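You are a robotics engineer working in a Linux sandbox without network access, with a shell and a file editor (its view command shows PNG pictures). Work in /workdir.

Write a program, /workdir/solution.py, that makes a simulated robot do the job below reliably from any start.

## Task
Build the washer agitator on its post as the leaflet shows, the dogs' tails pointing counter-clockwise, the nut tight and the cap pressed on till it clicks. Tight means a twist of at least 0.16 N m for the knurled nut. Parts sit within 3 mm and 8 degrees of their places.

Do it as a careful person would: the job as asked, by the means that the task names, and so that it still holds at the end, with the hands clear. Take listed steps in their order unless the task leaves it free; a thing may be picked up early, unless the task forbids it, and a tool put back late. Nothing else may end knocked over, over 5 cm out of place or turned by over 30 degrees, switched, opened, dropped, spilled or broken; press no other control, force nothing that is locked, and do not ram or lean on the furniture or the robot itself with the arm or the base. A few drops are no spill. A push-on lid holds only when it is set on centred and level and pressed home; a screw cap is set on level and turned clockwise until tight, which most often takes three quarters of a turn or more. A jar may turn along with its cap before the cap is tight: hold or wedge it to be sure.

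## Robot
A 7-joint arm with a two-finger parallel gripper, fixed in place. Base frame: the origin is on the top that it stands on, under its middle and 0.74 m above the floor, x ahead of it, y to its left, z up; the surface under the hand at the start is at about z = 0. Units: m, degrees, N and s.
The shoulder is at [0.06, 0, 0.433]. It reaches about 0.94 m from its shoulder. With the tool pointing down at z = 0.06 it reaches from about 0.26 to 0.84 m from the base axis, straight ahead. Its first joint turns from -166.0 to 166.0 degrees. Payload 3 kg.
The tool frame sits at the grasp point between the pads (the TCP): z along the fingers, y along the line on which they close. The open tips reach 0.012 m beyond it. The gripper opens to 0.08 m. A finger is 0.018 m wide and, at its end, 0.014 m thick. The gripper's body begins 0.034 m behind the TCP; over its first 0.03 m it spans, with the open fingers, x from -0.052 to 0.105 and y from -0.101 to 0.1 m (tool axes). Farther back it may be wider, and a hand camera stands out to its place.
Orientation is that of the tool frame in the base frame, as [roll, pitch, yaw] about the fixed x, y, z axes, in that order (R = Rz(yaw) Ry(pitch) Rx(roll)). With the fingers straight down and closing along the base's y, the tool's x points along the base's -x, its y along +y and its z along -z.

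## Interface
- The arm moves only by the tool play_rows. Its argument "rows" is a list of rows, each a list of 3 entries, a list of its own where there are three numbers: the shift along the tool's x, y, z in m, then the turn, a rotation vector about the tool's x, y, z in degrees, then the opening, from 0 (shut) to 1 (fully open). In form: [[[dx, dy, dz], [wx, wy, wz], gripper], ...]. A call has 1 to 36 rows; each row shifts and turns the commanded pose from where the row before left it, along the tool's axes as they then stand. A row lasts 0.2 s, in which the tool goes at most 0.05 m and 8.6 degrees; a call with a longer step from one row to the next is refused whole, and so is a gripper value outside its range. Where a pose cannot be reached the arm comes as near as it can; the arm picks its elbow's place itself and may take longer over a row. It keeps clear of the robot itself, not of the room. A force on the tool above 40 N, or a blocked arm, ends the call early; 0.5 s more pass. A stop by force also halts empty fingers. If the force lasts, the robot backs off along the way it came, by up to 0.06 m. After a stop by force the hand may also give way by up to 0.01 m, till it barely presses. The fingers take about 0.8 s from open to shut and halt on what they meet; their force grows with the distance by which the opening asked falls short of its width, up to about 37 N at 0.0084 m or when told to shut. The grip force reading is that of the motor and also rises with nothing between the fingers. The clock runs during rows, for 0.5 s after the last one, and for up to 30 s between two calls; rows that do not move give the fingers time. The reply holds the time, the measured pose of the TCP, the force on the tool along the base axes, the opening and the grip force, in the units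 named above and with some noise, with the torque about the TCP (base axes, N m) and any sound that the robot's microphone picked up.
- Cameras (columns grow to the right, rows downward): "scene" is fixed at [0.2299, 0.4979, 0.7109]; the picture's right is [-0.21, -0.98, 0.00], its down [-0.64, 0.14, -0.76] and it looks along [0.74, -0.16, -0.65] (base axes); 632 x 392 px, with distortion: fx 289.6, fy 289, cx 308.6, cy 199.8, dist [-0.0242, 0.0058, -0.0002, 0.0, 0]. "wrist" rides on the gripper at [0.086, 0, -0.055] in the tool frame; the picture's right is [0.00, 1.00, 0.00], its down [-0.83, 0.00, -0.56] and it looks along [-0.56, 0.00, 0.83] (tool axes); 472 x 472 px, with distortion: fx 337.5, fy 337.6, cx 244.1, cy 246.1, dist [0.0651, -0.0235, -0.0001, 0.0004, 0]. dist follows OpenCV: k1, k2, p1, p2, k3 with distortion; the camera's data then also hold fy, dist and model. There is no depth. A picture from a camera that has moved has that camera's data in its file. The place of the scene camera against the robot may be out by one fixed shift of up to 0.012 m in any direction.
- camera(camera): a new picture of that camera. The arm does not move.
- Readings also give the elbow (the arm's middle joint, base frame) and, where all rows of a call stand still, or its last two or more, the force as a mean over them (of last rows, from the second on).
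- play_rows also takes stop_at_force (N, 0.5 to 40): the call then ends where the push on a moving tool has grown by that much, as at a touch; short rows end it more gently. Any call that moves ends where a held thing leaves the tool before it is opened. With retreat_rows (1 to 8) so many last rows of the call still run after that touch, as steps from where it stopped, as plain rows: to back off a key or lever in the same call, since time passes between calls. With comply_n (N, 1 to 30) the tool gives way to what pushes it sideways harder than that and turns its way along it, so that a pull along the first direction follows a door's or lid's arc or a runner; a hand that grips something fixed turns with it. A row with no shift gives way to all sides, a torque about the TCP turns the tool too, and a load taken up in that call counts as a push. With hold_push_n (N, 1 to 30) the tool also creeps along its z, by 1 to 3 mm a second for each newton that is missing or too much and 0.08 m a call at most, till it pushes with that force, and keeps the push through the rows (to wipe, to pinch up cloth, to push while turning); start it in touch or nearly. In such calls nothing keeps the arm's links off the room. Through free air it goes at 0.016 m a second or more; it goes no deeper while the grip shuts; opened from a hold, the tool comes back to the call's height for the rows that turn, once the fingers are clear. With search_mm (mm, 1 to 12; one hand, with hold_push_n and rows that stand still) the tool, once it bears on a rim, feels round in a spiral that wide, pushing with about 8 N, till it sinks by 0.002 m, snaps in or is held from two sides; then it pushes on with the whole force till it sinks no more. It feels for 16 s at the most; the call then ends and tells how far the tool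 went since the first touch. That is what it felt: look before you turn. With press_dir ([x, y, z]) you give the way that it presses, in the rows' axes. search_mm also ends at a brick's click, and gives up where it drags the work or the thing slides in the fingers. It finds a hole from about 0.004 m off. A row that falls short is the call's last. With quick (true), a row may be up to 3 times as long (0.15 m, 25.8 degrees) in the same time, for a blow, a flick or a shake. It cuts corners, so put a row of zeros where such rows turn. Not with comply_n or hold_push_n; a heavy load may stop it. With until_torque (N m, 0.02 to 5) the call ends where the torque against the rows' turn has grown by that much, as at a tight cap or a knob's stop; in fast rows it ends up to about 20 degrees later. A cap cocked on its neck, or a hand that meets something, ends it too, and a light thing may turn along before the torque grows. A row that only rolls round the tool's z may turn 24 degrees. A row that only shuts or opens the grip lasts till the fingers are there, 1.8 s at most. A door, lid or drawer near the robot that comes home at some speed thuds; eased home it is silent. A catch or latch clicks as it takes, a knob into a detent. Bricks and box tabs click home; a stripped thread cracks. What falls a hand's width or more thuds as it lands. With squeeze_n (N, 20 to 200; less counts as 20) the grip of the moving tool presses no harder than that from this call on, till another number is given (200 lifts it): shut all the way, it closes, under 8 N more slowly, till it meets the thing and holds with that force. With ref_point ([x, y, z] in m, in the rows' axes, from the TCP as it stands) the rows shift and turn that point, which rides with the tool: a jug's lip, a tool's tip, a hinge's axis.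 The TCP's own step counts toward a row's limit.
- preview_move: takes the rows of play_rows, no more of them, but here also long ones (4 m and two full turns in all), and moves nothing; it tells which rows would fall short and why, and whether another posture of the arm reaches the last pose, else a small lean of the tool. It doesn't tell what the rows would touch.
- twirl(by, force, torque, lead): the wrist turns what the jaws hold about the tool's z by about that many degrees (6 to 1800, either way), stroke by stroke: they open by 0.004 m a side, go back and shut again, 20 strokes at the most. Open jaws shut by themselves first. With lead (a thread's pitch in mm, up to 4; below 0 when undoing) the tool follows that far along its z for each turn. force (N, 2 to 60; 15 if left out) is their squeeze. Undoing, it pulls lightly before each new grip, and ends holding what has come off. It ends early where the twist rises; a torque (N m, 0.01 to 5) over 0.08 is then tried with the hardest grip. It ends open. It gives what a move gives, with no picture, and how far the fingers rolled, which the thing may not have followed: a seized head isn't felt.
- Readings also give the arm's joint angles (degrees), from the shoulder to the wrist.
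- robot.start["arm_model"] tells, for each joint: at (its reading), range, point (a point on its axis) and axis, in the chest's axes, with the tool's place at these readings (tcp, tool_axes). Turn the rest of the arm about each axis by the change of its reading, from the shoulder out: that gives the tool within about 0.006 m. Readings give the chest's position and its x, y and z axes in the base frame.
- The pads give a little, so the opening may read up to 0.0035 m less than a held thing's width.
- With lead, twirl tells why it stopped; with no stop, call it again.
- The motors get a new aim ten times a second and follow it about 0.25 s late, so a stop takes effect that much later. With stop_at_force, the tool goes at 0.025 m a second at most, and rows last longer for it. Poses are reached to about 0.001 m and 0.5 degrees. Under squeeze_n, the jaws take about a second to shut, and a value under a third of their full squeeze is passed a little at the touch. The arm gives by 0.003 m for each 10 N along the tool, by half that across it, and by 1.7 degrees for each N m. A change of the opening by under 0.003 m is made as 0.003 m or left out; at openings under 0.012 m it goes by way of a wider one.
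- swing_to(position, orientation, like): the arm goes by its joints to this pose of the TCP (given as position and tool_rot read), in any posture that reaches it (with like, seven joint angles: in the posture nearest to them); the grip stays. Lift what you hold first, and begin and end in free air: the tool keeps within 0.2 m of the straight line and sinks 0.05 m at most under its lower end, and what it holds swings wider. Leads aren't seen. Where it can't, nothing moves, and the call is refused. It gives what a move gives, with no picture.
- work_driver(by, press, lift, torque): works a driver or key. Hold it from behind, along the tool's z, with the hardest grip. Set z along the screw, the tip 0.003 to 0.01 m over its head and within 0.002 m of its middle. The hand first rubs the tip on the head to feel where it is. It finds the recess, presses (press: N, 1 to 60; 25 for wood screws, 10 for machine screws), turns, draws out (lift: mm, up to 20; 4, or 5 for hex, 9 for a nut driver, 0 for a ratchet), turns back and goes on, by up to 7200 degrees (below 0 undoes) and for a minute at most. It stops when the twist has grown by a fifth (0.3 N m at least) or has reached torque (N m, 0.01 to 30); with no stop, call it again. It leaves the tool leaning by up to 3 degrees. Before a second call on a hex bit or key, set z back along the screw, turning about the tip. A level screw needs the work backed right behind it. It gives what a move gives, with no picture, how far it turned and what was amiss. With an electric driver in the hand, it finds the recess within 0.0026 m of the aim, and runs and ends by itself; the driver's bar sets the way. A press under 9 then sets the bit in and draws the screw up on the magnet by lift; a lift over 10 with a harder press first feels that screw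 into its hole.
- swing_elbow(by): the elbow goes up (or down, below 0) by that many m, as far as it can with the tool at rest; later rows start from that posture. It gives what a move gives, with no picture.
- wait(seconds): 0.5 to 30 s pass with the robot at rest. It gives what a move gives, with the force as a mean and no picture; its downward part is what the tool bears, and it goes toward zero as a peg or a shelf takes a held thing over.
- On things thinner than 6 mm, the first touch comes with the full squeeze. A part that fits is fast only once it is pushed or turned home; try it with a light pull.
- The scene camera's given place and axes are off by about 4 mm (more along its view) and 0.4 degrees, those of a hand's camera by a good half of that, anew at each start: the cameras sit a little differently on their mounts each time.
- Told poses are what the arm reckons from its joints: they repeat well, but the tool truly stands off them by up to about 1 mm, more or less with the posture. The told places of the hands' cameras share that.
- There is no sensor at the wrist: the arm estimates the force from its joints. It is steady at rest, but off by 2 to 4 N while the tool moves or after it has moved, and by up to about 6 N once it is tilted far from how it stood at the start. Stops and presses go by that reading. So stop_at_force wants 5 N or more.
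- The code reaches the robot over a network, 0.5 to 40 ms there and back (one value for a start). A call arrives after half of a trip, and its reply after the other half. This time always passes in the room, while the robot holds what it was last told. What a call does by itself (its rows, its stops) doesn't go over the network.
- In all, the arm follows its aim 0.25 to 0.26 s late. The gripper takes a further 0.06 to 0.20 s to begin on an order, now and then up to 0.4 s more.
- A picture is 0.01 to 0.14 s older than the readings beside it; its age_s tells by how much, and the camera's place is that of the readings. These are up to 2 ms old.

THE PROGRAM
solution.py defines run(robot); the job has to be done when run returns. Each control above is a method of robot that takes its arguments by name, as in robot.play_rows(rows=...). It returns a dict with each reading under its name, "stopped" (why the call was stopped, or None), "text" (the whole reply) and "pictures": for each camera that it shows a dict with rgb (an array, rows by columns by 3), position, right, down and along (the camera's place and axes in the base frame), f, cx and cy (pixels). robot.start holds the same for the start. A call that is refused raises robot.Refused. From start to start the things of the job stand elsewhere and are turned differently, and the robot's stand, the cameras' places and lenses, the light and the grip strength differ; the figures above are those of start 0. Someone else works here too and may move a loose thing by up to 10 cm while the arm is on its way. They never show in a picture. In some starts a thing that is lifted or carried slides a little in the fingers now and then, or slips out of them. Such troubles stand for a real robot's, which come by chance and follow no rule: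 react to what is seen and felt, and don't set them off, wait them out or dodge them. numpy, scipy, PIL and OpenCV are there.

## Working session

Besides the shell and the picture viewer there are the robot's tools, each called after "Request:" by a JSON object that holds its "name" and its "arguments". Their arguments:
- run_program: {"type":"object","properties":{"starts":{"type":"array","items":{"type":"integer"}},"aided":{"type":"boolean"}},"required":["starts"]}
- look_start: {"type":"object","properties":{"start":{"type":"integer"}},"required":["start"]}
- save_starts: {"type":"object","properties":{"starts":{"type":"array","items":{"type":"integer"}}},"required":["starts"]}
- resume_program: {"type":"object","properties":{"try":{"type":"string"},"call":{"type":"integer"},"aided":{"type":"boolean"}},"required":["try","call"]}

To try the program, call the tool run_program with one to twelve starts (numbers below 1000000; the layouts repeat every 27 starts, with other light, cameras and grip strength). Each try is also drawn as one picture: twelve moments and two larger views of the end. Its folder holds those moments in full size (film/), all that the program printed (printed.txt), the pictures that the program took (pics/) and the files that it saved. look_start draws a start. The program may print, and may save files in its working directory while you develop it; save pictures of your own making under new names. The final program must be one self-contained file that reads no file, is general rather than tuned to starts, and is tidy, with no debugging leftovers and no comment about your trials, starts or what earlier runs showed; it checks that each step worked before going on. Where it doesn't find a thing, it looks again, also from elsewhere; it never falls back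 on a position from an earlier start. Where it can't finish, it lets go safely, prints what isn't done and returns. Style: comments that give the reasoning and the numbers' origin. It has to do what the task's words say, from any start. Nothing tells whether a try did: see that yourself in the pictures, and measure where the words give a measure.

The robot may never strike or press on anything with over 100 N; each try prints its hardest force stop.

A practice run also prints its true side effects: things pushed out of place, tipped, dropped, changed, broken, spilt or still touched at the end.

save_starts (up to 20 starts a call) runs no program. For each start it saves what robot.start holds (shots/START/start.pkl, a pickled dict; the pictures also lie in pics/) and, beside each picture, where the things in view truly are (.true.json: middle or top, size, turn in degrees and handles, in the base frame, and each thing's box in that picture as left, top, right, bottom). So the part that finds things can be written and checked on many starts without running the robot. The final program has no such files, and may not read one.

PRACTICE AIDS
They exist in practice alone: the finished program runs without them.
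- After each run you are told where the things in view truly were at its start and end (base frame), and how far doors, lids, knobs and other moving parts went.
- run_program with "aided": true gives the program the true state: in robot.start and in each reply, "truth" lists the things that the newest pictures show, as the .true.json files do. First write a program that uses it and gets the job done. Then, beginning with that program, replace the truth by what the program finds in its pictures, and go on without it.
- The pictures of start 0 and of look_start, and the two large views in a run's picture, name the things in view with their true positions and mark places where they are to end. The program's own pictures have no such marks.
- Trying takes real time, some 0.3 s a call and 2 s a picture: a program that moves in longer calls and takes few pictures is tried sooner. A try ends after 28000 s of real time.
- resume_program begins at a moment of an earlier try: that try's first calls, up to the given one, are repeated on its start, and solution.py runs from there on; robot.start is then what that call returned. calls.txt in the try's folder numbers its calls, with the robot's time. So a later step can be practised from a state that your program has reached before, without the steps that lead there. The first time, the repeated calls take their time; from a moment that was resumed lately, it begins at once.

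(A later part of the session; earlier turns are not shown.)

```bash
cd /workdir; cat src/e_parts.py src/f_bench.py
```

```text
# ---------------------------------------------------------------------------------------------
# The parts. Their sizes were measured from pictures taken from several sides, good to about
# 0.3 mm. A part's frame lies at its foot, on its bore.
# ---------------------------------------------------------------------------------------------

@dataclass(eq=False)
class Kind:
    name: str
    edges: Edges
    solids: tuple  # upright cylinders that make up its bulk: (radius, from z, to z[, x, y])
    looks: tuple  # for score_map
    period: float = 0.0  # the turn after which it looks the same; 0 if it is round
    width: float = 0.0  # between the pads
    finger_floor: float = 0.0  # the fingers must stay above this height over its foot
    seat: float = 0.0  # the height of its foot over the table when it is in its place
    entry: float = 0.0  # the height of its foot at which it meets something that fits closely
    tilts: tuple = ()  # the hand's tilts (degrees) with which it can be brought to its place, best first
    across: float = 0.0  # for a part that is not round: `width` is along its y axis, and this along its x axis
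    middle: tuple = (0, 0, 0)  # halfway between its ends
    roll: int = 0  # for a part that has fallen over: the way (1 or -1) to turn it about its y axis

    @cached_property
    def radius(self):
        return max(radius + np.linalg.norm(middle) for radius, _, _, *middle in self.solids)

    @cached_property
    def height(self):
        return max(solid[2] for solid in self.solids)

    def cylinders(self, pose):
        return [(pose * Pose.upright([*(middle or (0, 0)), 0]), radius, low, high) for radius, low, high, *middle in self.solids]

    def blockers(self, pose):
        """The solids, made a little slimmer and lower so that they don't hide their own edges."""
        return [(frame, radius - 0.0004, low, high - 0.0002) for frame, radius, low, high in self.cylinders(pose)]


@dataclass(eq=False)
class Thing:
    kind: Kind
    pose: Pose

    def cloud(self):
        return np.vstack([frame(cylinder_points(*size)) for frame, *size in self.kind.cylinders(self.pose)])


POST_TIP = 0.142
# The feet of the cam's four tall pins, in its frame.
PINS = [Pose.upright([0, 0, 0.004], k * 90 * DEG) * Pose.upright([0.028, 0, 0]) for k in range(4)]

BASE = Kind(
    "base", period=90 * DEG,
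    edges=lines([(0.085, -0.085), (0.085, 0.085)], 0.004, 18).fourfold() + circle(0.076, 0.009, 48) + circle(0.049, 0.050, 48),
    solids=((0.076, 0, 0.009), (0.049, 0, 0.050), (0.012, 0.050, 0.059), (0.007, 0.059, 0.087), (0.005, 0.087, POST_TIP)),
    looks=(("white", 0.0, 0.045, 0.050, 1), ("not table", 0.065, 0.082, 0.004, 2), ("table", 0.125, 0.150, 0.0, 2)))

# The first three go far down the post. The hand's body is 0.034 m behind the TCP and 0.019 m thick
# to either side, so it passes the 0.005 m post only when tilted by 40 degrees or more.
RING = Kind(
    "bearing ring", width=0.054, seat=0.050, entry=0.059, tilts=(44,),
    edges=circle(0.027, 0.010, 48) + circle(0.0126, 0.010, 24) + circle(0.027, 0, 32, foot=1) + circle(0.0124, 0, 24, foot=-1),
    solids=((0.027, 0, 0.010),),
    looks=(("dark", 0.014, 0.025, 0.010, 3), ("table", 0.034, 0.043, 0.005, 1)))

CAM = Kind(
    "ratchet cam", period=90 * DEG, width=0.023, finger_floor=0.017, seat=0.060, entry=0.087, tilts=(44,),
    edges=circle(0.040, 0.004, 48) + circle(0.0115, 0.034, 24)
    + (lines([(0.0063, -0.0063), (0.0063, 0.0063)], 0.034, 4)  # the square bore
       + lines([(0.0263, 0.0067), (0.0338, 0.0067), (0.030, 0.020), (0.0263, 0.0067)], 0.004, 4)  # a white arrow
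       + circle(0.0024, 0.018, 6, middle=PINS[0].p[:2])).fourfold(),
    solids=((0.040, 0, 0.004), (0.0115, 0.004, 0.034), *((0.0024, 0.004, 0.018, *pin.p[:2]) for pin in PINS)),
    looks=(("blue", 0.012, 0.027, 0.004, 1), ("blue", 0.032, 0.038, 0.004, 2), ("not blue", 0.045, 0.053, 0.004, 2),
           ("table", 0.047, 0.057, 0.0, 0.5)))

# A dog's tail points along its y axis and its teeth face its x axis. On the pin at the cam's +x,
# turned like the cam, its tail lies over the white arrow and points counter-clockwise. It is gripped
# end to end, since no finger fits between it and the hub.
DOG_OUTLINE = (circle(0.0064, 0, 14, foot=1, span=(170, 360)) + lines([(0.0064, 0), (0.0064, 0.0085)], 0, 5, foot=1)
               + lines([(0.0060, 0.0113), (0.0068, 0.0138)], 0, 1, foot=1) + lines([(0.0053, 0.0146), (0.0058, 0.0174)], 0, 1, foot=1)
               + lines([(0.0042, 0.0206), (0.0006, 0.0206)], 0, 2, foot=1)
               + lines([(0.0006, 0.0206), (-0.0029, 0.0088), (-0.0061, 0.0020)], 0, 7, foot=1))
DOG_BORE = circle(0.0028, 0, 16)
DOG = Kind(
    "ratchet dog", period=360 * DEG, width=0.027, across=0.0128, middle=(0.001, 0.0071, 0),
    seat=0.064, entry=0.078, tilts=(45, 35, 22, 10),
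    edges=prism(DOG_OUTLINE, DOG_BORE, 0.012, Pose.upright([0, 0, 0])),
    solids=((0.0064, 0, 0.012), (0.0045, 0, 0.012, 0.0018, 0.009), (0.003, 0, 0.012, 0.0025, 0.017)),
    looks=(("yellow", 0.0, 0.006, 0.010, 1), ("table", 0.020, 0.028, 0.005, 1.5)))

KEEPER = Kind(
    "dog keeper", width=0.036, finger_floor=0.003, seat=0.078, entry=0.094, tilts=(44,),
    edges=circle(0.039, 0.003, 48) + circle(0.018, 0.015, 28) + circle(0.0119, 0.015, 28),
    solids=((0.039, 0, 0.003), (0.018, 0.003, 0.015)),
    looks=(("white", 0.021, 0.036, 0.003, 2), ("not white", 0.0, 0.008, 0.015, 1), ("table", 0.044, 0.054, 0.0, 1)))

AUGER = Kind(
    "spiral auger", width=0.054, finger_floor=0.060, seat=0.050, entry=0.069, tilts=(35, 20, 48, 0),
    edges=circle(0.0051, 0.0755, 24) + circle(0.0212, 0.082, 24) + circle(0.0238, 0.0811, 24)
    + circle(0.0267, 0.0758, 24, foot=1) + circle(0.0454, 0.051, 40),
    solids=((0.060, 0, 0.030), (0.046, 0.030, 0.050), (0.027, 0.050, 0.075)),
    looks=(("white", 0.008, 0.042, 0.065, 2), ("not table", 0.0, 0.045, 0.060, 2), ("table", 0.072, 0.085, 0.035, 1)))

# The nut ends 6 mm deep in the auger's recess, so it is gripped by its upper half; it is turned
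# about the tool's z, so the hand must be upright.
NUT = Kind(
    "knurled nut", width=0.027, finger_floor=0.008, seat=0.127, entry=POST_TIP, tilts=(0,),
    edges=circle(0.0135, 0.020, 32) + circle(0.0066, 0.020, 20) + circle(0.0039, 0.020, 14) + circle(0.0135, 0, 24, foot=1),
    solids=((0.0135, 0, 0.020),),
    looks=(("dark", 0.007, 0.012, 0.016, 2), ("table", 0.022, 0.030, 0.010, 2)))

CAP = Kind(
    "cap", width=0.055, finger_floor=0.004, seat=0.126, entry=0.132, tilts=(0, 20, 35, 48),
    edges=circle(0.0275, 0, 48, foot=1) + wall(0.0275, 0.004, 0.018)
    + rounding(0.0237, 0.0222, 0.0038, 0.0038, (2, 52)) + rounding(0, 0.0269, 0.0236, 0.0064, (62, 86)),
    solids=((0.0275, 0, 0.0235), (0.015, 0.0235, 0.031)),
    looks=(("blue", 0.0, 0.025, 0.025, 2), ("not blue", 0.035, 0.042, 0.016, 2), ("table", 0.042, 0.052, 0.010, 0.5)))


def dog_on_side(way, droop):
    """A dog rolled about its length by a quarter turn; its tail then sinks to the table by `droop`."""
    rest = Pose(np.array([-0.006 * way, 0, 0.0064]), turn([0, way * 90 * DEG, 0]) @ turn(UP * droop))
    head = wall(0.0064, 0.002, 0.010)
    tip = Edges(np.array([(0.0024 - 0.0018 * way, 0.0206, z) for z in np.linspace(0.001, 0.011, 6)]), np.tile(UP, (6, 1)), np.zeros((6, 3)))
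    return replace(DOG, edges=prism(DOG_OUTLINE, DOG_BORE, 0.012, rest) + (head[head.points[:, 1] < 0] + tip).placed(rest),
                   solids=((0.005, 0, 0.012), (0.005, 0, 0.004, 0, 0.015)), middle=(0, 0.0071, 0), roll=-way)


# The small parts may land on any face after a fall. Both ends of the nut are alike.
NUT_ON_SIDE = Pose(np.array([-0.010, 0, 0.0135]), turn([0, 90 * DEG, 0]))
FALLEN = (
    dog_on_side(1, 2 * DEG), dog_on_side(-1, 20 * DEG),
    replace(DOG, edges=prism(DOG_OUTLINE, DOG_BORE, 0.012, Pose(UP * 0.012, turn([0, np.pi, 0]))),
            solids=((0.0064, 0, 0.012), (0.003, 0, 0.012, -0.0025, 0.017)), middle=(-0.001, 0.0071, 0), roll=-1),
    replace(NUT, edges=prism(circle(0.0135, 0, 32, foot=1), circle(0.0066, 0, 20), 0.020, NUT_ON_SIDE) + wall(0.0135, 0.002, 0.018).placed(NUT_ON_SIDE),
            solids=((0.010, 0, 0.026),), period=180 * DEG, across=0.020, finger_floor=0.003, roll=1))

STEPS = (RING, CAM, DOG, DOG, DOG, DOG, KEEPER, AUGER, NUT, CAP)  # the leaflet's order


# ---------------------------------------------------------------------------------------------
# The bench: where the base, the leaflet and the parts are
# ---------------------------------------------------------------------------------------------

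TINY = 1e-5  # a range for what is not to be fitted
GOOD_MATCH = 0.35  # a right pose matches over half of the edges in sight, a wrong one mostly under a quarter
FAIR_MATCH = 0.45
SURE_MATCH = 0.6
HEADINGS = np.arange(0, 360, 15) * DEG


def table_map(pictures, name, places):
    """For places on the table, the largest share of a colour class in any picture."""
    return np.max([picture.sample(picture.usable * picture.classes[name], places) for picture in pictures], axis=0)


class Bench:
    """What has been seen on the table. The arm's Room is kept in step with it."""

    def __init__(self, arm):
        self.arm = arm
        self.base = None
        self.loose = []  # parts that lie on the table
        self.stack = []  # parts that are in their places
        self.survey_pictures = []
        self.leaflet = None  # the middle of its foot, with x pointing toward the wall
        self.let_downs = []  # (kind, place) where a closer look did not show what the survey had

    def put(self, thing, pose=None):
        thing.pose = pose or thing.pose
        self.arm.room.clouds[thing] = thing.cloud()

    def forget(self, thing):
        self.arm.room.clouds.pop(thing, None)
        for things in (self.loose, self.stack):
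            if thing in things:
                things.remove(thing)

    def add_to_stack(self, part, seat):
        self.forget(part)
        self.stack.append(part)
        self.put(part, seat)

    def lying_about(self, kind):
        return [thing for thing in self.loose if thing.kind.name == kind.name]

    def over_base(self, place):
        return level_distance(place, self.base.pose.p) < 0.05

    def ground(self, places):
        """The height of what lies under these places: the table, the base's plate, or a wide face of the stack."""
        base = self.base.pose
        x, y, _ = np.moveaxis(base.inverse()(places), -1, 0)
        height = base.p[2] + 0.004 * (np.maximum(np.abs(x), np.abs(y)) < 0.085)
        for thing in (self.base, *self.stack):
            for frame, radius, _, top in thing.kind.cylinders(thing.pose):
                if radius > 0.02:
                    height = np.maximum(height, np.where(np.hypot(x, y) < radius, frame.p[2] + top, -1))
        return height

    def go(self, poses, costs=None):
        """Goes to the best of these poses."""
        arm = self.arm
        costs = np.zeros(len(poses)) if costs is None else costs
        approach = arm.choose([Approach([pose], cost) for pose, cost in zip(poses, costs)], FULL_OPENING)
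        if approach is None:
            raise Trouble("the arm has no clear pose to look from")
        arm.travel(approach)
        return approach

    def look_at(self, place, distance, tilts=(34, 20, 5, 55), facing=None, target=None):
        """A picture with the place in its middle, at the first of these tilts if that is easy. At 34 degrees the
        camera looks straight down. `facing` rates the headings. Views past things in front of the target are avoided."""
        poses, costs, others = [], [], self.arm.room.points([target])
        for heading, tilt in itertools.product(HEADINGS, tilts):
            camera = Pose(np.zeros(3), hand_axes(heading, tilt * DEG)) * self.arm.mount
            eye = place - distance * camera.R[:, 2]
            poses.append(Pose(eye - camera.p, hand_axes(heading, tilt * DEG)))
            hidden = target and ramp(-distance_to_line(others, eye, place + UP * 0.012), -target.kind.radius - 0.01, 0)
            costs.append(abs(tilts[0] - tilt) / 30 + 5 * (hidden or 0) + (facing(heading) if facing else 0))
        self.go(poses, costs)
        return self.arm.look()

    def look_at_base(self, side, tilt, height=0.05):
        """A picture of the base, with the hand's camera side turned by `side` from the arm's own direction."""
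        base = self.base.pose.p
        wanted = self.arm.kinematics.azimuth(base) + side * DEG
        return self.look_at(base + UP * height, 0.23, (tilt,), lambda heading: 4 * wrap(heading - wanted) ** 2)

    def look_around(self, place):
        """Six pictures from high over a place. Only the last joint turns, so the arm stays off the wall."""
        arm = self.arm
        toward_robot = arm.kinematics.azimuth(place) + np.pi
        hub = self.go([Pose(place * [1, 1, 0] + UP * 0.40, hand_axes(toward_robot, 0))])
        arm.hub = (hub.poses[0], hub.joints)
        pictures = []
        for roll in np.linspace(105, -195, 6) * DEG:
            arm.swing(Pose(hub.poses[0].p, hand_axes(toward_robot - roll, 0)), np.append(hub.joints[:6], roll))
            pictures.append(arm.look())
        return pictures

    def survey(self):
        self.find_base()
        self.find_leaflet()
        self.find_parts()
        self.calibrate()
        self.search_table()

    def survey_again(self, thorough):
        self.survey_pictures = self.look_around(self.base.pose.p)
        self.search_table(thorough)

    def search_table(self, thorough=False):
        """Finds the loose parts. Takes pictures from more places if asked to, or as long as one is missing."""
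        self.find_parts()
        for side in (180, 135, 225, 90, 270):
            if thorough or len(self.loose) + len(self.stack) < len(STEPS):
                with suppress(Trouble):  # a place that can't be looked at is left out
                    place = self.base.pose.p + 0.28 * level(self.leaflet.yaw + side * DEG)
                    self.survey_pictures.append(self.look_at(place, 0.36))
                    self.find_parts()

    def find_base(self):
        arm, start = self.arm, self.arm.robot.start["pictures"]
        pictures = [Picture(start["scene"]), Picture(start["wrist"], arm.mount, arm.told_mount, arm.opening)]
        tried = []
        for _ in range(4):
            places, score = score_map(pictures, BASE.looks, (0.3, 0), 0.75)
            reach = np.linalg.norm(places - arm.kinematics.shoulder * [1, 1, 0], axis=-1)
            score *= (reach > 0.25) & (reach < 0.7) & (places[..., 0] > 0)
            for place in tried:
                score *= np.linalg.norm(places - place, axis=-1) > 0.08
            peaks = [place for value, place in best_places(places, score, 1, 0.1) if value > 0.1]
            tried.append(peaks[0] if peaks else arm.pose.p * [1, 1, 0])
            self.survey_pictures = self.look_around(tried[-1])
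            pictures += self.survey_pictures
            for _, place in best_places(*score_map(self.survey_pictures, BASE.looks, tried[-1], 0.1), 1, 0.1):
                pose, match = max((locate(picture, BASE, Pose.upright(place), (0.012, 0.012, 0.002, TINY, TINY, 46 * DEG))
                                   for picture in self.survey_pictures[::2]), key=lambda found: found[1])
                if match > 0.4:
                    self.forget(self.base)
                    self.base = Thing(BASE, pose.at_height(0))
                    self.put(self.base)
                    return
        raise Trouble("the base was not found")

    def find_leaflet(self):
        """The leaflet's foot is a straight border, 0.42 m long, between the table and white paper. It
        stands about square to the base's plate and faces it; it leans back toward the wall."""
        base, room, cell = self.base.pose, self.arm.room, 0.005
        best = (0.0, None, None)
        for side, skew in itertools.product(range(4), np.arange(-15, 16, 3) * DEG):
            frame = Pose.upright(base.p, base.yaw + side * 90 * DEG + skew)
            places = frame(table_grid((0.45, 0), 0.45, cell))
            white, table = (table_map(self.survey_pictures, name, places) for name in ("white", "table"))
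            paper, front = (cv2.blur(image, (5, round(0.42 / cell)), borderType=cv2.BORDER_CONSTANT)
                            for image in (white * (1 - table), table))
            score = np.pad(paper[:, 6:] * front[:, :-6], ((0, 0), (3, 3)))
            top = np.unravel_index(np.argmax(score), score.shape)
            if score[top] > best[0]:
                best = (score[top], Pose(places[top], frame.R), level(base.yaw + side * 90 * DEG))
        score, foot, away = best
        if score < 0.25:
            raise Trouble("the leaflet was not found")
        room.clouds["leaflet"] = foot(sheet_points((-0.005, -0.225, 0), (0.193, 0, 0.270), (0, 0.45, 0), 0.012))
        # The strip along the wall holds other things, such as a box of detergent.
        room.walls = [(foot.p + 0.27 * away, -away, np.inf), (foot.p + 0.09 * away, -away, 0.2)]
        room.floor, self.leaflet = 0.0, foot

    def find_parts(self):
        """The best places in the survey's pictures for the parts that are not yet in their places."""
        kin, base = self.arm.kinematics, self.base.pose
        for thing in list(self.loose):
            self.forget(thing)
        candidates, wanted = [], list(STEPS[len(self.stack):])
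        for kind in dict.fromkeys(wanted):
            places, score = score_map(self.survey_pictures, kind.looks, base.p, 0.58, self.ground)
            score *= np.linalg.norm(places - kin.shoulder * [1, 1, 0], axis=-1) < 0.95
            # Only a small part that has fallen can lie on the base, and only a dog's colour is not the base's own.
            score *= np.where(places[..., 2] > 0.003, {DOG: 0.8, NUT: 0.25}.get(kind, 0), 1)
            for dog in (thing for thing in self.stack if thing.kind is DOG):
                score *= np.linalg.norm(places - dog.pose(DOG.middle), axis=-1) > 0.014
            behind, beside, _ = np.moveaxis(self.leaflet.inverse()(places), -1, 0)
            score *= behind < np.where(np.abs(beside) < 0.22, 0.0, 0.08)  # the leaflet has pictures of the parts
            for other, place in self.let_downs:
                score *= 1 - 0.5 * (other.name == kind.name) * (np.linalg.norm(places - place, axis=-1) < 0.02)
            candidates += [(value, kind, place) for value, place in best_places(places, score, wanted.count(kind) + 2, 0.03)]
        for value, kind, place in sorted(candidates, key=lambda candidate: -candidate[0]):
            taken = any(level_distance(place, thing.pose.p) < 0.6 * (kind.radius + thing.kind.radius) for thing in self.loose)
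            if value > 0.1 and kind in wanted and not taken:
                wanted.remove(kind)
                self.loose.append(Thing(kind, Pose.upright(place)))
                self.put(self.loose[-1])

    def measure(self, thing, picture, postures):
        """Finds a loose thing near where it was last seen, and in which of these postures. Tells whether it is there."""
        others = [other for other in (self.base, *self.stack, *self.loose) if other is not thing and other.kind.height > 0.03]
        best = 0.0
        for _, place in best_places(*score_map([picture], thing.kind.looks, thing.pose.p, 0.025, self.ground), 1, 0.03):
            frame = Pose.upright([*place[:2], self.ground(place)])
            for kind in postures:
                # Shade moves the colour's centre of a large part. A dog's lies short of its middle.
                spread, twist = (0.007, 25 * DEG) if kind.period else (0.025, TINY)
                for yaw in np.arange(0, kind.period + TINY - twist / 2, 45 * DEG):
                    guess = frame * Pose.upright([0, 0, 0], yaw) * Pose.upright(-0.7 * np.array(kind.middle))
                    pose, match = locate(picture, kind, guess, (spread, spread, TINY, TINY, TINY, twist), others, frame)
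                    if match > max(best, GOOD_MATCH):
                        thing.kind, best = kind, match
                        self.put(thing, pose)
        return best > 0

    def inspect(self, part):
        """Looks at a loose part from above, and measures it and its neighbours. Whether a small part has
        fallen over shows surely only from close by and from its side."""
        postures = [kind for kind in dict.fromkeys(STEPS + FALLEN) if kind.name == part.kind.name]
        picture = self.look_at(part.pose.p + UP * part.kind.height / 2, 0.26, target=part)
        found = self.measure(part, picture, postures)
        for thing in self.loose:
            if thing is not part and level_distance(thing.pose.p, part.pose.p) < 0.13:
                self.measure(thing, picture, [thing.kind])
        if found and len(postures) > 1:
            picture = self.look_at(part.pose(part.kind.middle), 0.16, (0, 15, 34, 50),
                                   lambda heading: 2 * abs(np.sin(heading - part.pose.yaw)) * bool(part.kind.period), part)
            found = self.measure(part, picture, postures)
        if not found:
            self.let_downs.append((part.kind, part.pose.p))
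            raise Trouble(f"the {part.kind.name} is not where it was")

    def find_on_post(self, kind):
        """A part that has slipped out of the fingers may sit on the post, in its place or higher up.
        Its height is the one at which two pictures from opposite sides agree. Gives it, or None."""
        base, others = self.base.pose, [self.base, *self.stack]
        first, second = (self.look_at_base(side, 0, kind.seat + kind.height) for side in (-90, 90))
        found, best = None, FAIR_MATCH
        for height in np.arange(kind.seat, kind.entry + 0.01, 0.003):
            pose, match = locate(first, kind, base.raised(height), (0.007, 0.007, TINY, TINY, TINY, kind.period / 2 + TINY), others)
            pose, again = locate(second, kind, pose, (0.001, 0.001, 0.002, 6 * DEG, 6 * DEG, 3 * DEG if kind.period else TINY), others)
            colour = score_map([first, second], kind.looks[:1], pose.p, 0.002, lambda _: pose.p[2])[1].max()
            if min(match, again) > best and colour > 0.1:
                found, best = Thing(kind, pose), min(match, again)
        return found

    def find_dogs(self):
        """The dogs that are on the cam's pins, seen from straight over the post. The cam's middle in the same
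        picture takes out the arm's own error."""
        cam, heading = self.stack[STEPS.index(CAM)].pose, heading_and_tilt(self.arm.aim.R)[0]
        picture = self.look_at(cam.p, 0.20, (34,), lambda other: 0.3 * wrap(other - heading) ** 2)
        error = locate(picture, CAM, cam, (0.003, 0.003, TINY, TINY, TINY, 6 * DEG), [self.base])[0].p - cam.p
        found = [locate(picture, DOG, cam.shifted(error) * pin, (0.003, 0.004, TINY, TINY, TINY, 45 * DEG), [self.base]) for pin in PINS]
        return [Thing(DOG, pose.shifted(-error)) for pose, match in found if match > SURE_MATCH]

    def free_spots(self, part):
        """Places on the table with room round them, at an easy distance for the arm; the best first."""
        cell, kin = 0.01, self.arm.kinematics
        places = table_grid(self.base.pose.p, 0.45, cell)
        bare = table_map(self.survey_pictures, "table", places) > 0.6
        to_edge = cv2.distanceTransform(bare.astype(np.uint8), cv2.DIST_L2, 5) * cell
        to_others = cKDTree(self.arm.room.points([part])[:, :2]).query(places[..., :2])[0]
        reach = np.linalg.norm(places - kin.shoulder * [1, 1, 0], axis=-1)
        score = (1 + np.minimum(to_others, 0.13) - 0.3 * np.maximum(np.abs(reach - 0.56) - 0.1, 0)
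                 - 0.03 * np.linalg.norm(places - part.pose.p, axis=-1))
        score *= (to_edge > part.kind.radius + 0.02) & (to_others > part.kind.radius + 0.03)
        spots = []
        while len(spots) < 4 and score.max() > 0:
            spots.append(places[np.unravel_index(np.argmax(score), score.shape)] + UP * self.base.pose.p[2])
            score *= np.linalg.norm(places - spots[-1], axis=-1) > 0.07
        return spots

    def calibrate(self):
        """The camera sits a few millimetres off its told place. The base, whose sizes are known, is seen
        from near and far and from several sides; that fixes both the camera's place and the base's."""
        arm, base = self.arm, self.base.pose
        pictures = self.survey_pictures + [self.look_at_base(*view) for view in ((-90, 44), (180, 44), (180, 0), (90, 44))]

        def poses_for(x):
            mount = arm.mount * Pose(x[:3], turn(x[3:6]))
            return [(picture.tool * mount, Pose.upright(base.p + x[6:9], base.yaw + x[9])) for picture in pictures]

        sigmas = [0.003, 0.003, 0.005] + [0.4 * DEG] * 3 + [0.005, 0.005, 0.001, 2 * DEG]
        x, match = fit_edges(pictures, BASE.edges, BASE.blockers, poses_for, sigmas, reaches=(12, 8, 5, 3, 2, 2))
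        if match < 0.45:
            raise Trouble("the base's outline does not fit its pictures")
        for picture, (camera, _) in zip(pictures, poses_for(x)):
            picture.camera = camera
        self.put(self.base, poses_for(x)[0][1])
        arm.room.clouds["plate"] = self.base.pose(sheet_points((-0.085, -0.085, 0.005), (0.17, 0, 0), (0, 0.17, 0), 0.006))
        arm.mount = arm.mount * Pose(x[:3], turn(x[3:6]))
```

```bash
cd /workdir; head -c 29000 src/g_job.py
```

```text
# ---------------------------------------------------------------------------------------------
# The hand: gripping, carrying and letting go
# ---------------------------------------------------------------------------------------------

STAND_OFF = 0.07  # this far back along the fingers, a part lies in the middle of the hand camera's picture
TOUCH = 6  # N; the force reading is off by up to 4 N in a move


def backed(pose, by=STAND_OFF):
    return pose.shifted(-by * pose.R[:, 2])


@dataclass
class Grip:
    """A way to hold a part: the tool's pose in the part's frame, the width between the pads, and the
    opening with which the fingers come down round the part."""
    tool: Pose
    width: float
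    room: float
    cost: float = 0.0

    def approach(self, pose):
        return Approach([backed(pose * self.tool), pose * self.tool], self.cost, label=self)


def finger_depth(tilt):
    """How far the fingers' lowest corner lies under the TCP."""
    return 0.009 * abs(np.sin(tilt)) + 0.012 * np.cos(tilt)


def grip_on(kind, heading, tilt, cost=0.0, short=0.0):
    """A grip with the fingers' lowest corner 2 mm over what lies under them, `short` of the part's middle."""
    middle, width = np.array(kind.middle), kind.width
    if kind.across and abs(np.cos(heading)) < 0.9:
        middle, width = middle / 7, kind.across  # a dog's round head holds; its tapered tail would be squeezed out
    elif kind in (RING, CAM, KEEPER):
        short = max(short, 0.002)  # the hand's body then passes the post with more room
    elif kind is DOG and 0 < tilt < 25 * DEG:
        short = max(short, 0.003)  # a steep finger would else reach the short stop pin of the next dog
    place = middle - short * level(heading) + UP * (kind.finger_floor + 0.002 + finger_depth(tilt))
    return Grip(Pose(place, hand_axes(heading, tilt)), width, min(kind.width + 0.018, FULL_OPENING), cost)


def all_grips(kind):
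    """The grips that serve to move a part about on the table."""
    headings = [(heading, 0) for heading in HEADINGS]
    if kind.across:
        headings = [(side + skew * DEG, abs(skew) / 10) for side in (0, np.pi) for skew in (0, -12, 12)]
        headings += [(side + skew * DEG, abs(skew) / 20) for side in (-np.pi / 2, np.pi / 2) for skew in range(-45, 46, 15)]
    grips = [grip_on(kind, heading, tilt * DEG, cost) for heading, cost in headings for tilt in (0, 20, 35, 48)]
    # The arm reaches farthest with the hand tilted by 41 degrees. The pads then reach 15 mm beyond the TCP,
    # but only 6 mm at half a dog's height.
    return grips + [grip_on(kind, heading, 41 * DEG, cost + short / 0.003, short) for heading, cost in headings
                    for short in ((0, 0.004) if kind.across else (0, 0.004, 0.008))]


def cramped(grip):
    """The grip made higher and narrower, for a part that lies close to other things."""
    return replace(grip, tool=grip.tool.raised(0.003), room=grip.room - 0.010)


def righting_grips(kind):
    """Grips from which the hand can tilt by 70 degrees, so as to roll a fallen part over its edge. On the table
    the hand's body allows tilts up to 48 degrees, and the camera those down to -30."""
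    return [grip_on(kind, heading, (45 if np.cos(heading) * kind.roll > 0 else -25) * DEG) for heading in (0, np.pi)]


class Hand:
    def __init__(self, arm, bench):
        self.arm, self.bench = arm, bench
        self.part = None  # the part between the fingers
        self.held = None  # its pose in the tool frame
        self.gripped = None  # the same, as it was when the fingers had shut
        self.source = None  # the pose from which it was taken
        self.failed = []  # tool poses at which a grip came to nothing

    @property
    def holding(self):
        return self.part is not None and self.arm.grip_force > 10 and self.arm.opening > 0.005

    @property
    def foot(self):
        """The held part's pose, from the arm's readings."""
        return self.arm.pose * self.held

    def tool_for(self, pose):
        """The tool's pose that puts the held part at this pose; a round part may keep its turn."""
        if not self.part.kind.period:
            pose = Pose.upright(pose.p, (self.arm.aim * self.held).yaw)
        return pose * self.held.inverse()

    def plan_pick(self, part, grips, pose=None, skip=()):
        def has_failed(tool):
            return any(np.linalg.norm(tool.p - other.p) < 0.01 and np.linalg.norm(turn_vector(tool.R @ other.R.T)) < 20 * DEG
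                       for other in self.failed)

        approaches = [grip.approach(pose or part.pose) for grip in grips]
        approaches = [approach for approach in approaches if not has_failed(approach.poses[-1])]
        return self.arm.choose(approaches, grips[0].room, [part, *skip]) if approaches else None

    def check_place(self, part):
        """Measures a loose part from close by; it may have been moved since it was last seen."""
        kind = part.kind
        ranges = (0.004, 0.004, TINY, TINY, TINY, 12 * DEG if kind.period else TINY)
        pose, match = locate(self.arm.look(), kind, part.pose, ranges, [self.bench.base])
        if match < GOOD_MATCH:
            raise Trouble(f"the {kind.name} is not where it was")
        self.bench.put(part, pose)

    def grasp(self, part, approach):
        arm, kind, grip = self.arm, part.kind, approach.label
        arm.set_opening(grip.room)
        arm.travel(approach)
        self.check_place(part)
        self.failed.append(part.pose * grip.tool)
        arm.move(backed(part.pose * grip.tool), backed(part.pose * grip.tool, 0.035), step=0.015)
        arm.move(part.pose * grip.tool, step=0.005, stop_at_force=8)
        self.check_place(part)
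        held = arm.pose.inverse() * part.pose
        arm.set_opening(0.0)
        if abs(arm.opening - grip.width) > 0.005:
            raise Trouble(f"the fingers did not close on the {kind.name}")
        self.failed.pop()
        self.bench.forget(part)
        self.part, self.held, self.gripped, self.source = part, held, held, part.pose
        arm.load = kind.cylinders(held)

    def pick(self, part, approach):
        """The shutting fingers shift the part a little, and turn one that is gripped askew square to the pads."""
        arm, askew = self.arm, approach.label.width < part.kind.width
        self.grasp(part, approach)
        self.lift_off_post()
        arm.move(arm.aim.raised(0.012), backed(arm.aim.raised(0.012), 0.04), step=0.012)
        if not self.measure(shift=0.0025, twist=50 * DEG if askew else 8 * DEG) and not askew:
            raise Trouble(f"the {part.kind.name} can't be made out in the hand")

    def lift_off_post(self):
        if self.bench.over_base(self.foot.p):
            self.arm.move(self.arm.aim.raised(max(POST_TIP + 0.012 - self.foot.p[2], 0)), step=0.005, stop_at_force=12)

    def measure(self, picture=None, shift=0.0004, twist=4 * DEG):
        """Finds the part in the hand again, and tells whether it could be made out. It may have slid down the
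        pads or turned on them; `shift` and `twist` say how far it may have moved in the level plane."""
        picture = picture or self.arm.look()
        kind, tool = self.part.kind, picture.tool
        self.check_hold()
        frame, twist = Pose.upright(tool.p, heading_and_tilt(tool.R)[0]), twist if kind.period else TINY
        guess, best = tool * self.held, 0.0
        # First near its last pose; then as far as it can go without falling, which is about the pads' length.
        # A wide search finds some match anywhere, so it has to be clearly better than the narrow one.
        for sunk, ranges, least in ((0.0, (shift, shift, 0.004, 1 * DEG, 6 * DEG, twist), FAIR_MATCH),
                                    (0.009, (0.005, shift, 0.015, 1 * DEG, 25 * DEG, twist), SURE_MATCH)):
            if best < SURE_MATCH:
                pose, match = locate(picture, kind, guess.raised(-sunk), ranges, [self.bench.base, *self.bench.stack], frame.raised(-sunk))
                if match > max(least, best + 0.2):
                    self.held, best = tool.inverse() * pose, match
        self.part.pose, self.arm.load = tool * self.held, kind.cylinders(self.held)
        return best > 0

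    def check_hold(self):
        if not self.holding:
            raise Trouble(f"the {self.part.kind.name} has slipped out of the fingers")

    def check_grip(self):
        """The fingers and the hand's body have only a few millimetres to spare at the post."""
        slid = self.gripped * self.held.inverse()
        if np.linalg.norm(slid.p[[0, 2]]) > 0.004 or abs(turn_vector(slid.R)[1]) > 7 * DEG:
            raise Trouble(f"the {self.part.kind.name} has slid in the fingers")

    def lower(self, pose):
        """Lowers the held part to a little under this pose, or until it touches something."""
        self.arm.play(between(self.arm.aim, self.tool_for(pose.raised(-0.002)), 0.004), stop_at_force=TOUCH)

    def let_go(self):
        arm = self.arm
        if arm.asked_opening == 0:
            arm.set_opening(min(arm.opening + 0.010, FULL_OPENING))
        arm.load, self.part = (), None
        arm.move(backed(arm.aim) if arm.is_clear(backed(arm.aim)) else arm.aim.raised(STAND_OFF), step=0.012)
        arm.set_opening(FULL_OPENING)

    def put_down(self, poses):
        """Sets the held part on the table, at the best of these poses."""
        arm, bench, part = self.arm, self.bench, self.part
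        tools = [pose * self.held.inverse() for pose in poses]
        approach = arm.choose([Approach([tool.raised(0.04), tool, backed(tool)], label=pose)
                               for tool, pose in zip(tools, poses)], arm.opening + 0.012)
        if approach is None:
            raise Trouble(f"there is no way to set the {part.kind.name} down")
        arm.travel(approach)
        self.check_hold()
        self.lower(approach.label)
        self.check_hold()
        bench.loose.append(part)
        bench.put(part, approach.label)
        self.let_go()

    def put_aside(self):
        """Gets rid of the held part, which may sit badly in the fingers: back where it came from if that is
        near, or on a free place, or else straight down. The hand stands as it did when it took the part."""
        self.held = self.gripped
        near = level_distance(self.foot.p, self.source.p) < 0.06 and not self.bench.over_base(self.source.p)
        free = [Pose.upright(spot, yaw) for spot in self.bench.free_spots(self.part) for yaw in HEADINGS[::2]]
        for poses in [[self.source], free] if near else [free]:
            with suppress(Trouble):
                return self.put_down(poses)
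        if self.holding:
            self.lower(self.foot.at_height(0))
        self.let_go()

    def relocate(self, part, final_grips):
        """Moves a part to a free place, turned so that it can be taken with one of the final grips."""
        kind = part.kind
        pick = self.plan_pick(part, all_grips(kind)) or self.plan_pick(part, [cramped(grip) for grip in all_grips(kind)])
        if pick is None:
            raise Trouble(f"there is no way to grip the {kind.name}")
        options = []
        for spot in self.bench.free_spots(part):
            for yaw in HEADINGS[::2]:
                pose = Pose.upright(spot, yaw)
                down = self.plan_pick(part, [pick.label], pose)
                again = down and (self.plan_pick(part, final_grips, pose) if kind.across else down)
                if again:
                    options.append((down.cost + again.cost, pose))
            if options:
                self.pick(part, pick)
                self.put_down([pose for _, pose in sorted(options, key=lambda option: option[0])[:2]])
                return
        raise Trouble(f"there is no free place for the {kind.name}")

    def take(self, part, grips):
        """Picks a part up with one of these grips; or, if none of them can reach it, moves it to where one can.
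        Tells whether it is in the hand."""
        approach = self.plan_pick(part, grips)
        if approach is None:
            self.relocate(part, grips)
        else:
            self.pick(part, approach)
        return approach is not None

    def roll_over(self):
        """Sets the held part down rolled by 70 degrees about its y axis; it tips the rest of the way by itself."""
        tilt = heading_and_tilt(self.arm.aim.R)[1]
        tilt -= np.sign(tilt) * 70 * DEG
        self.put_down([Pose(spot + UP * (finger_depth(tilt) + 0.003), hand_axes(heading, tilt)) * self.held
                       for spot in self.bench.free_spots(self.part) for heading in HEADINGS[::2]])


# ---------------------------------------------------------------------------------------------
# The job
# ---------------------------------------------------------------------------------------------

TRIES = 8  # for each step
NUT_TWIST = 0.28  # N m; 0.16 is asked for, and the arm's reading of it may be off by 0.1
NUT_PITCH = 1.25  # mm, as for an M8 thread
NUT_TRAVEL = 0.0075  # from where the nut meets the thread down to the auger


class Job:
    def __init__(self, robot):
        self.arm = Arm(robot)
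        self.bench = Bench(self.arm)
        self.hand = Hand(self.arm, self.bench)

    def run(self):
        arm, bench = self.arm, self.bench
        try:
            self.keep_trying("Looking over the table", lambda attempt: bench.survey())
            for count, kind in enumerate(STEPS, 1):
                self.keep_trying(f"Fitting the {kind.name}", lambda attempt: self.install(kind, count, attempt))
            print("The agitator is built.")
        except Trouble as trouble:
            print(f"Stopped: {trouble}. Not done: {', '.join(kind.name for kind in STEPS[len(bench.stack):])}.")
            with suppress(Trouble):
                self.empty_hand()
        if arm.is_clear(arm.aim.raised(0.05)):
            with suppress(Trouble):
                arm.move(arm.aim.raised(0.05))

    def keep_trying(self, name, step):
        for attempt in range(TRIES):
            self.arm.variety = 0.5 * attempt
            try:
                return step(attempt)
            except Trouble as trouble:
                print(f"{name}: {trouble}.")
        raise Trouble(f"{name.lower()} failed {TRIES} times")

    def install(self, kind, count, attempt):
        """Brings the stack up to `count` parts. After a trouble the hand is emptied and the part is sought anew,
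        first on the post and then on the table."""
        bench = self.bench
        if attempt:
            self.empty_hand()
            self.resume_on_post(kind)
            if len(bench.stack) < count:
                bench.survey_again(thorough=attempt % 3 == 0)
        while len(bench.stack) < count:
            self.fetch(kind)
            self.set_on(self.carry_to_post())

    def empty_hand(self):
        """Sets down what the hand still holds, and draws it clear."""
        bench, hand = self.bench, self.hand
        if hand.holding:
            with suppress(Trouble):
                hand.lift_off_post()
            if not bench.over_base(hand.foot.p) or hand.foot.p[2] > POST_TIP:  # what is fast on the post stays there
                return hand.put_aside()
        with suppress(Trouble):  # the way back may lie beyond the arm's reach
            hand.let_go()
        self.arm.set_opening(FULL_OPENING)

    def resume_on_post(self, kind):
        """Finishes the setting of a part that was left on the post, if there is one."""
        bench, hand = self.bench, self.hand
        if kind is DOG:
            parts = self.count_dogs()
        else:  # a nut's tightness doesn't show in a picture
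            parts = [part for part in [bench.find_on_post(kind)] if part and (kind is NUT or not self.accept(part))]
        for part in parts[:1]:
            approach = hand.plan_pick(part, self.setting_grips(kind), skip=[bench.base, *bench.stack])
            if approach:
                hand.grasp(part, approach)
                self.set_on(self.nearest_seat(part))
            elif kind is not DOG:  # a dog may still be taken off with another grip
                raise Trouble(f"there is no way to grip the {kind.name} on the post")

    # Places

    def seats(self, kind):
        """The poses that a part of this kind may end in."""
        bench = self.bench
        if kind is DOG:
            pins = [self.support(DOG).pose * pin for pin in PINS]
            return [pin for pin in pins if all(level_distance(pin.p, thing.pose.p) > 0.01 for thing in bench.stack)]
        yaws = np.arange(4) * 90 * DEG if kind is CAM else HEADINGS
        return [bench.base.pose * Pose.upright(UP * kind.seat, yaw) for yaw in yaws]

    def nearest_seat(self, part):
        return min(self.seats(part.kind), key=lambda seat: level_distance(seat.p, part.pose.p) + 0.001 * abs(wrap(seat.yaw - part.pose.yaw)))

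    def accept(self, part):
        """Counts a part as fitted if it is in its place, and tells whether it is. The task allows 3 mm and
        8 degrees; a part that is caught on something is 6 mm or more off."""
        seat = self.nearest_seat(part)
        off = seat.inverse() * part.pose
        in_place = (np.hypot(*off.p[:2]) < 0.0022 and abs(off.p[2]) < 0.003 and off.lean < 5 * DEG
                    and (not part.kind.period or abs(off.yaw) < 5 * DEG))
        if in_place:
            self.bench.add_to_stack(part, seat)
        return in_place

    def count_dogs(self):
        """Counts the dogs anew, since a finger may have nudged an earlier one. Gives those that lie askew on their pins."""
        dogs = self.bench.find_dogs()
        for dog in [thing for thing in self.bench.stack if thing.kind is DOG]:
            self.bench.forget(dog)
        return [dog for dog in dogs if not self.accept(dog)]

    def support(self, kind):
        """What a part of this kind is lined up with."""
        return self.bench.stack[STEPS.index(CAM)] if kind is DOG else self.bench.base

    def plan_setting(self, kind, tool):
        """The best way to bring a part, with the tool at this pose in its frame, down onto one of its seats."""
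        bench, approaches = self.bench, []
        for seat in self.seats(kind):
            approaches.append(Approach([seat.at_height(POST_TIP + 0.020) * tool, seat * tool, backed(seat * tool)], label=seat))
        return self.arm.choose(approaches, kind.width + 0.008, skip=[bench.base, *bench.stack])

    def setting_grips(self, kind):
        """The grips with which a part of this kind can be brought to its place. Grips that lie a period
        apart need the same moves there. A dog is gripped with the camera toward the post."""
        period, grips = kind.period or 15 * DEG, []
        for rank, tilt in enumerate(np.radians(kind.tilts)):
            for heading in [np.pi] if kind is DOG else HEADINGS[:round(period / (15 * DEG))]:
                plan = self.plan_setting(kind, grip_on(kind, heading, tilt).tool)
                if plan:
                    grips += [grip_on(kind, heading + k * period, tilt, 0.3 * rank + plan.cost)
                              for k in range(round(2 * np.pi / period))]
        return grips

    def fetch(self, kind):
        """Takes a part of this kind, gripped so that it can be set in its place."""
        arm, bench, hand = self.arm, self.bench, self.hand
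        if not bench.lying_about(kind):
            raise Trouble(f"no {kind.name} is to be seen")
        part = min(bench.lying_about(kind),
                   key=lambda thing: level_distance(thing.pose.p, bench.base.pose.p) + arm.variety * arm.chance.random() / 4)
        for _ in range(8):  # moving it aside and righting it take up to five rounds
            bench.inspect(part)
            if part.kind.roll:
                if hand.take(part, righting_grips(part.kind)):
                    hand.roll_over()
            elif hand.take(part, self.setting_grips(kind)):
                return
        raise Trouble(f"the {kind.name} can't be gripped the right way")

    def carry_to_post(self):
        """Brings the held part over its seat, which it gives."""
        hand, kind = self.hand, self.hand.part.kind
        hand.check_grip()
        approach = self.plan_setting(kind, hand.held.inverse())
        if approach is None:
            raise Trouble(f"there is no way to bring the {kind.name} to its place")
        self.arm.travel(approach)
        return approach.label

    # Setting

    def hover(self, place, seen, height):
        """Brings the part in line with its seat, with its foot at this height. The part and its support are
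        then measured in one picture, so that the camera's and the arm's own errors drop out. `place` is the
        seat in the support's frame, and `seen` the support's pose. Gives that pose as it is seen from here."""
        arm, bench, hand = self.arm, self.bench, self.hand
        goal, support = hand.tool_for((seen * place).at_height(height)), self.support(hand.part.kind)
        arm.move(arm.aim.at_height(max(arm.aim.p[2], goal.p[2])), goal, step=0.005, stop_at_force=TOUCH + 2)
        picture = arm.look()
        if not hand.measure(picture) and height > POST_TIP + 0.005:  # lower down, the post may hide a dog
            raise Trouble(f"the {hand.part.kind.name} can't be made out in the hand")
        hand.check_grip()
        others = [thing for thing in (bench.base, *bench.stack, hand.part) if thing is not support]
        pose, match = locate(picture, support.kind, support.pose, (0.003, 0.003, 0.001, TINY, TINY, 6 * DEG), others)
        if match > FAIR_MATCH:
            seen = pose
        arm.move(hand.tool_for((seen * place).at_height(height)))
        return seen

    def feel_in(self, push):
        """Lets the part, which bears on a rim, feel round for the way in and go down it."""
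        arm = self.arm
        arm.play([arm.aim] * 4, hold_push_n=push, search_mm=2.5, press_dir=(arm.aim.R.T @ -UP).tolist())

    def set_on(self, seat):
        """Lowers the held part to its seat, fixes it there, lets go and looks whether it has stayed."""
        arm, bench, hand = self.arm, self.bench, self.hand
        part, kind, count = hand.part, hand.part.kind, len(bench.stack)
        seen = support = self.support(kind).pose
        place = support.inverse() * seat
        if hand.foot.p[2] > POST_TIP + 0.005:
            seen = self.hover(place, seen, hand.foot.p[2])
        for attempt in range(3):
            if attempt or hand.foot.p[2] > kind.entry:
                seen = self.hover(place, seen, kind.entry + 0.004)
            if {NUT: self.screw_on, CAP: self.press_on}.get(kind, self.slide_on)(seen * place, attempt):
                break
        else:
            raise Trouble(f"the {kind.name} does not go down to its place")
        if kind.period:
            self.true_up(Pose(seen.p, support.R) * place)
        hand.let_go()
        if kind is DOG:
            self.count_dogs()
        else:
            ranges = (0.001, 0.001, 0.008, TINY, TINY, 6 * DEG if kind.period else TINY)
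            part.pose, match = locate(arm.look(), kind, seen * place, ranges, [bench.base, *bench.stack])
            if match > GOOD_MATCH:
                self.accept(part)
        if len(bench.stack) <= count:
            raise Trouble(f"the {kind.name} has not stayed in its place")

    def true_up(self, seat):
        """The cam can turn by 5 degrees either way on the post, and a dog that slides onto its pin takes it
        along. This steers the held part back to the middle of that play. The arm stops up to 1 mm short of
        its aim, so what is left is added to the aim again."""
        for _ in range(4):
            off = seat.inverse() * self.hand.foot
            beside = off.p[1] if self.hand.part.kind is DOG else 0.0
            if abs(beside) > 0.0005 or abs(off.yaw) > 1.2 * DEG:
                self.arm.play([seat * Pose.upright([0, -0.8 * beside, 0], -off.yaw) * seat.inverse() * self.arm.aim] * 3)

    def is_down(self, seat):
        """Whatever a part can catch on lies 6 mm or more over its seat, and beside its pin a dog is 9 mm off."""
        foot = self.hand.foot.p
        return foot[2] < seat.p[2] + 0.0025 and level_distance(foot, seat.p) < 0.0045

    def slide_on(self, seat, attempt):
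        """A retry turns the part by half of the play of the cam's square bore."""
        self.hand.lower(seat * Pose.upright([0, 0, 0], (0, 2.5, -2.5)[attempt] * DEG))
        if not self.is_down(seat):
            self.feel_in(10)
        self.hand.measure()
        return self.is_down(seat)

    def press_on(self, seat, attempt):
        self.arm.sounds = ""
        self.hand.lower(seat)
        self.feel_in(30 if attempt else 25)
        self.hand.measure()
        return self.is_down(seat) and ("snap" in self.arm.sounds or "click" in self.arm.sounds)

    def screw_on(self, seat, attempt):
        arm, hand = self.arm, self.hand
        hand.lower(seat.raised(NUT_TRAVEL))
        if not self.is_down(seat.raised(NUT_TRAVEL)):
            self.feel_in(10)
        hand.measure()
        if not self.is_down(seat.raised(NUT_TRAVEL)):
            return False
        for _ in range(6):  # a call gives two to three of the six turns
            stopped = arm.call("twirl", by=1800, force=20, torque=NUT_TWIST, lead=NUT_PITCH)
            arm.aim, arm.asked_opening = arm.pose, arm.opening
            if stopped and self.nut_is_tight():
                return True
        raise Trouble("the nut does not get tight")

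    def nut_is_tight(self):
        """The twist is read at rest, where the reading is steady. The arm gives by 1.7 degrees for each
        N m and the pads by more, so a step of 0.8 degrees adds about 0.15 N m to a nut that holds."""
        arm = self.arm
        arm.set_opening(0.0)
        slack, tight = arm.reply["ft_torque"][2], False
        for _ in range(8):
            if not tight:
                arm.play([arm.aim * Pose.upright([0, 0, 0], 0.8 * DEG)] * 3)
                tight = abs(arm.reply["ft_torque"][2] - slack) > NUT_TWIST
        arm.set_opening(NUT.width + 0.012)
        return tight


def run(robot):
    Job(robot).run()
```

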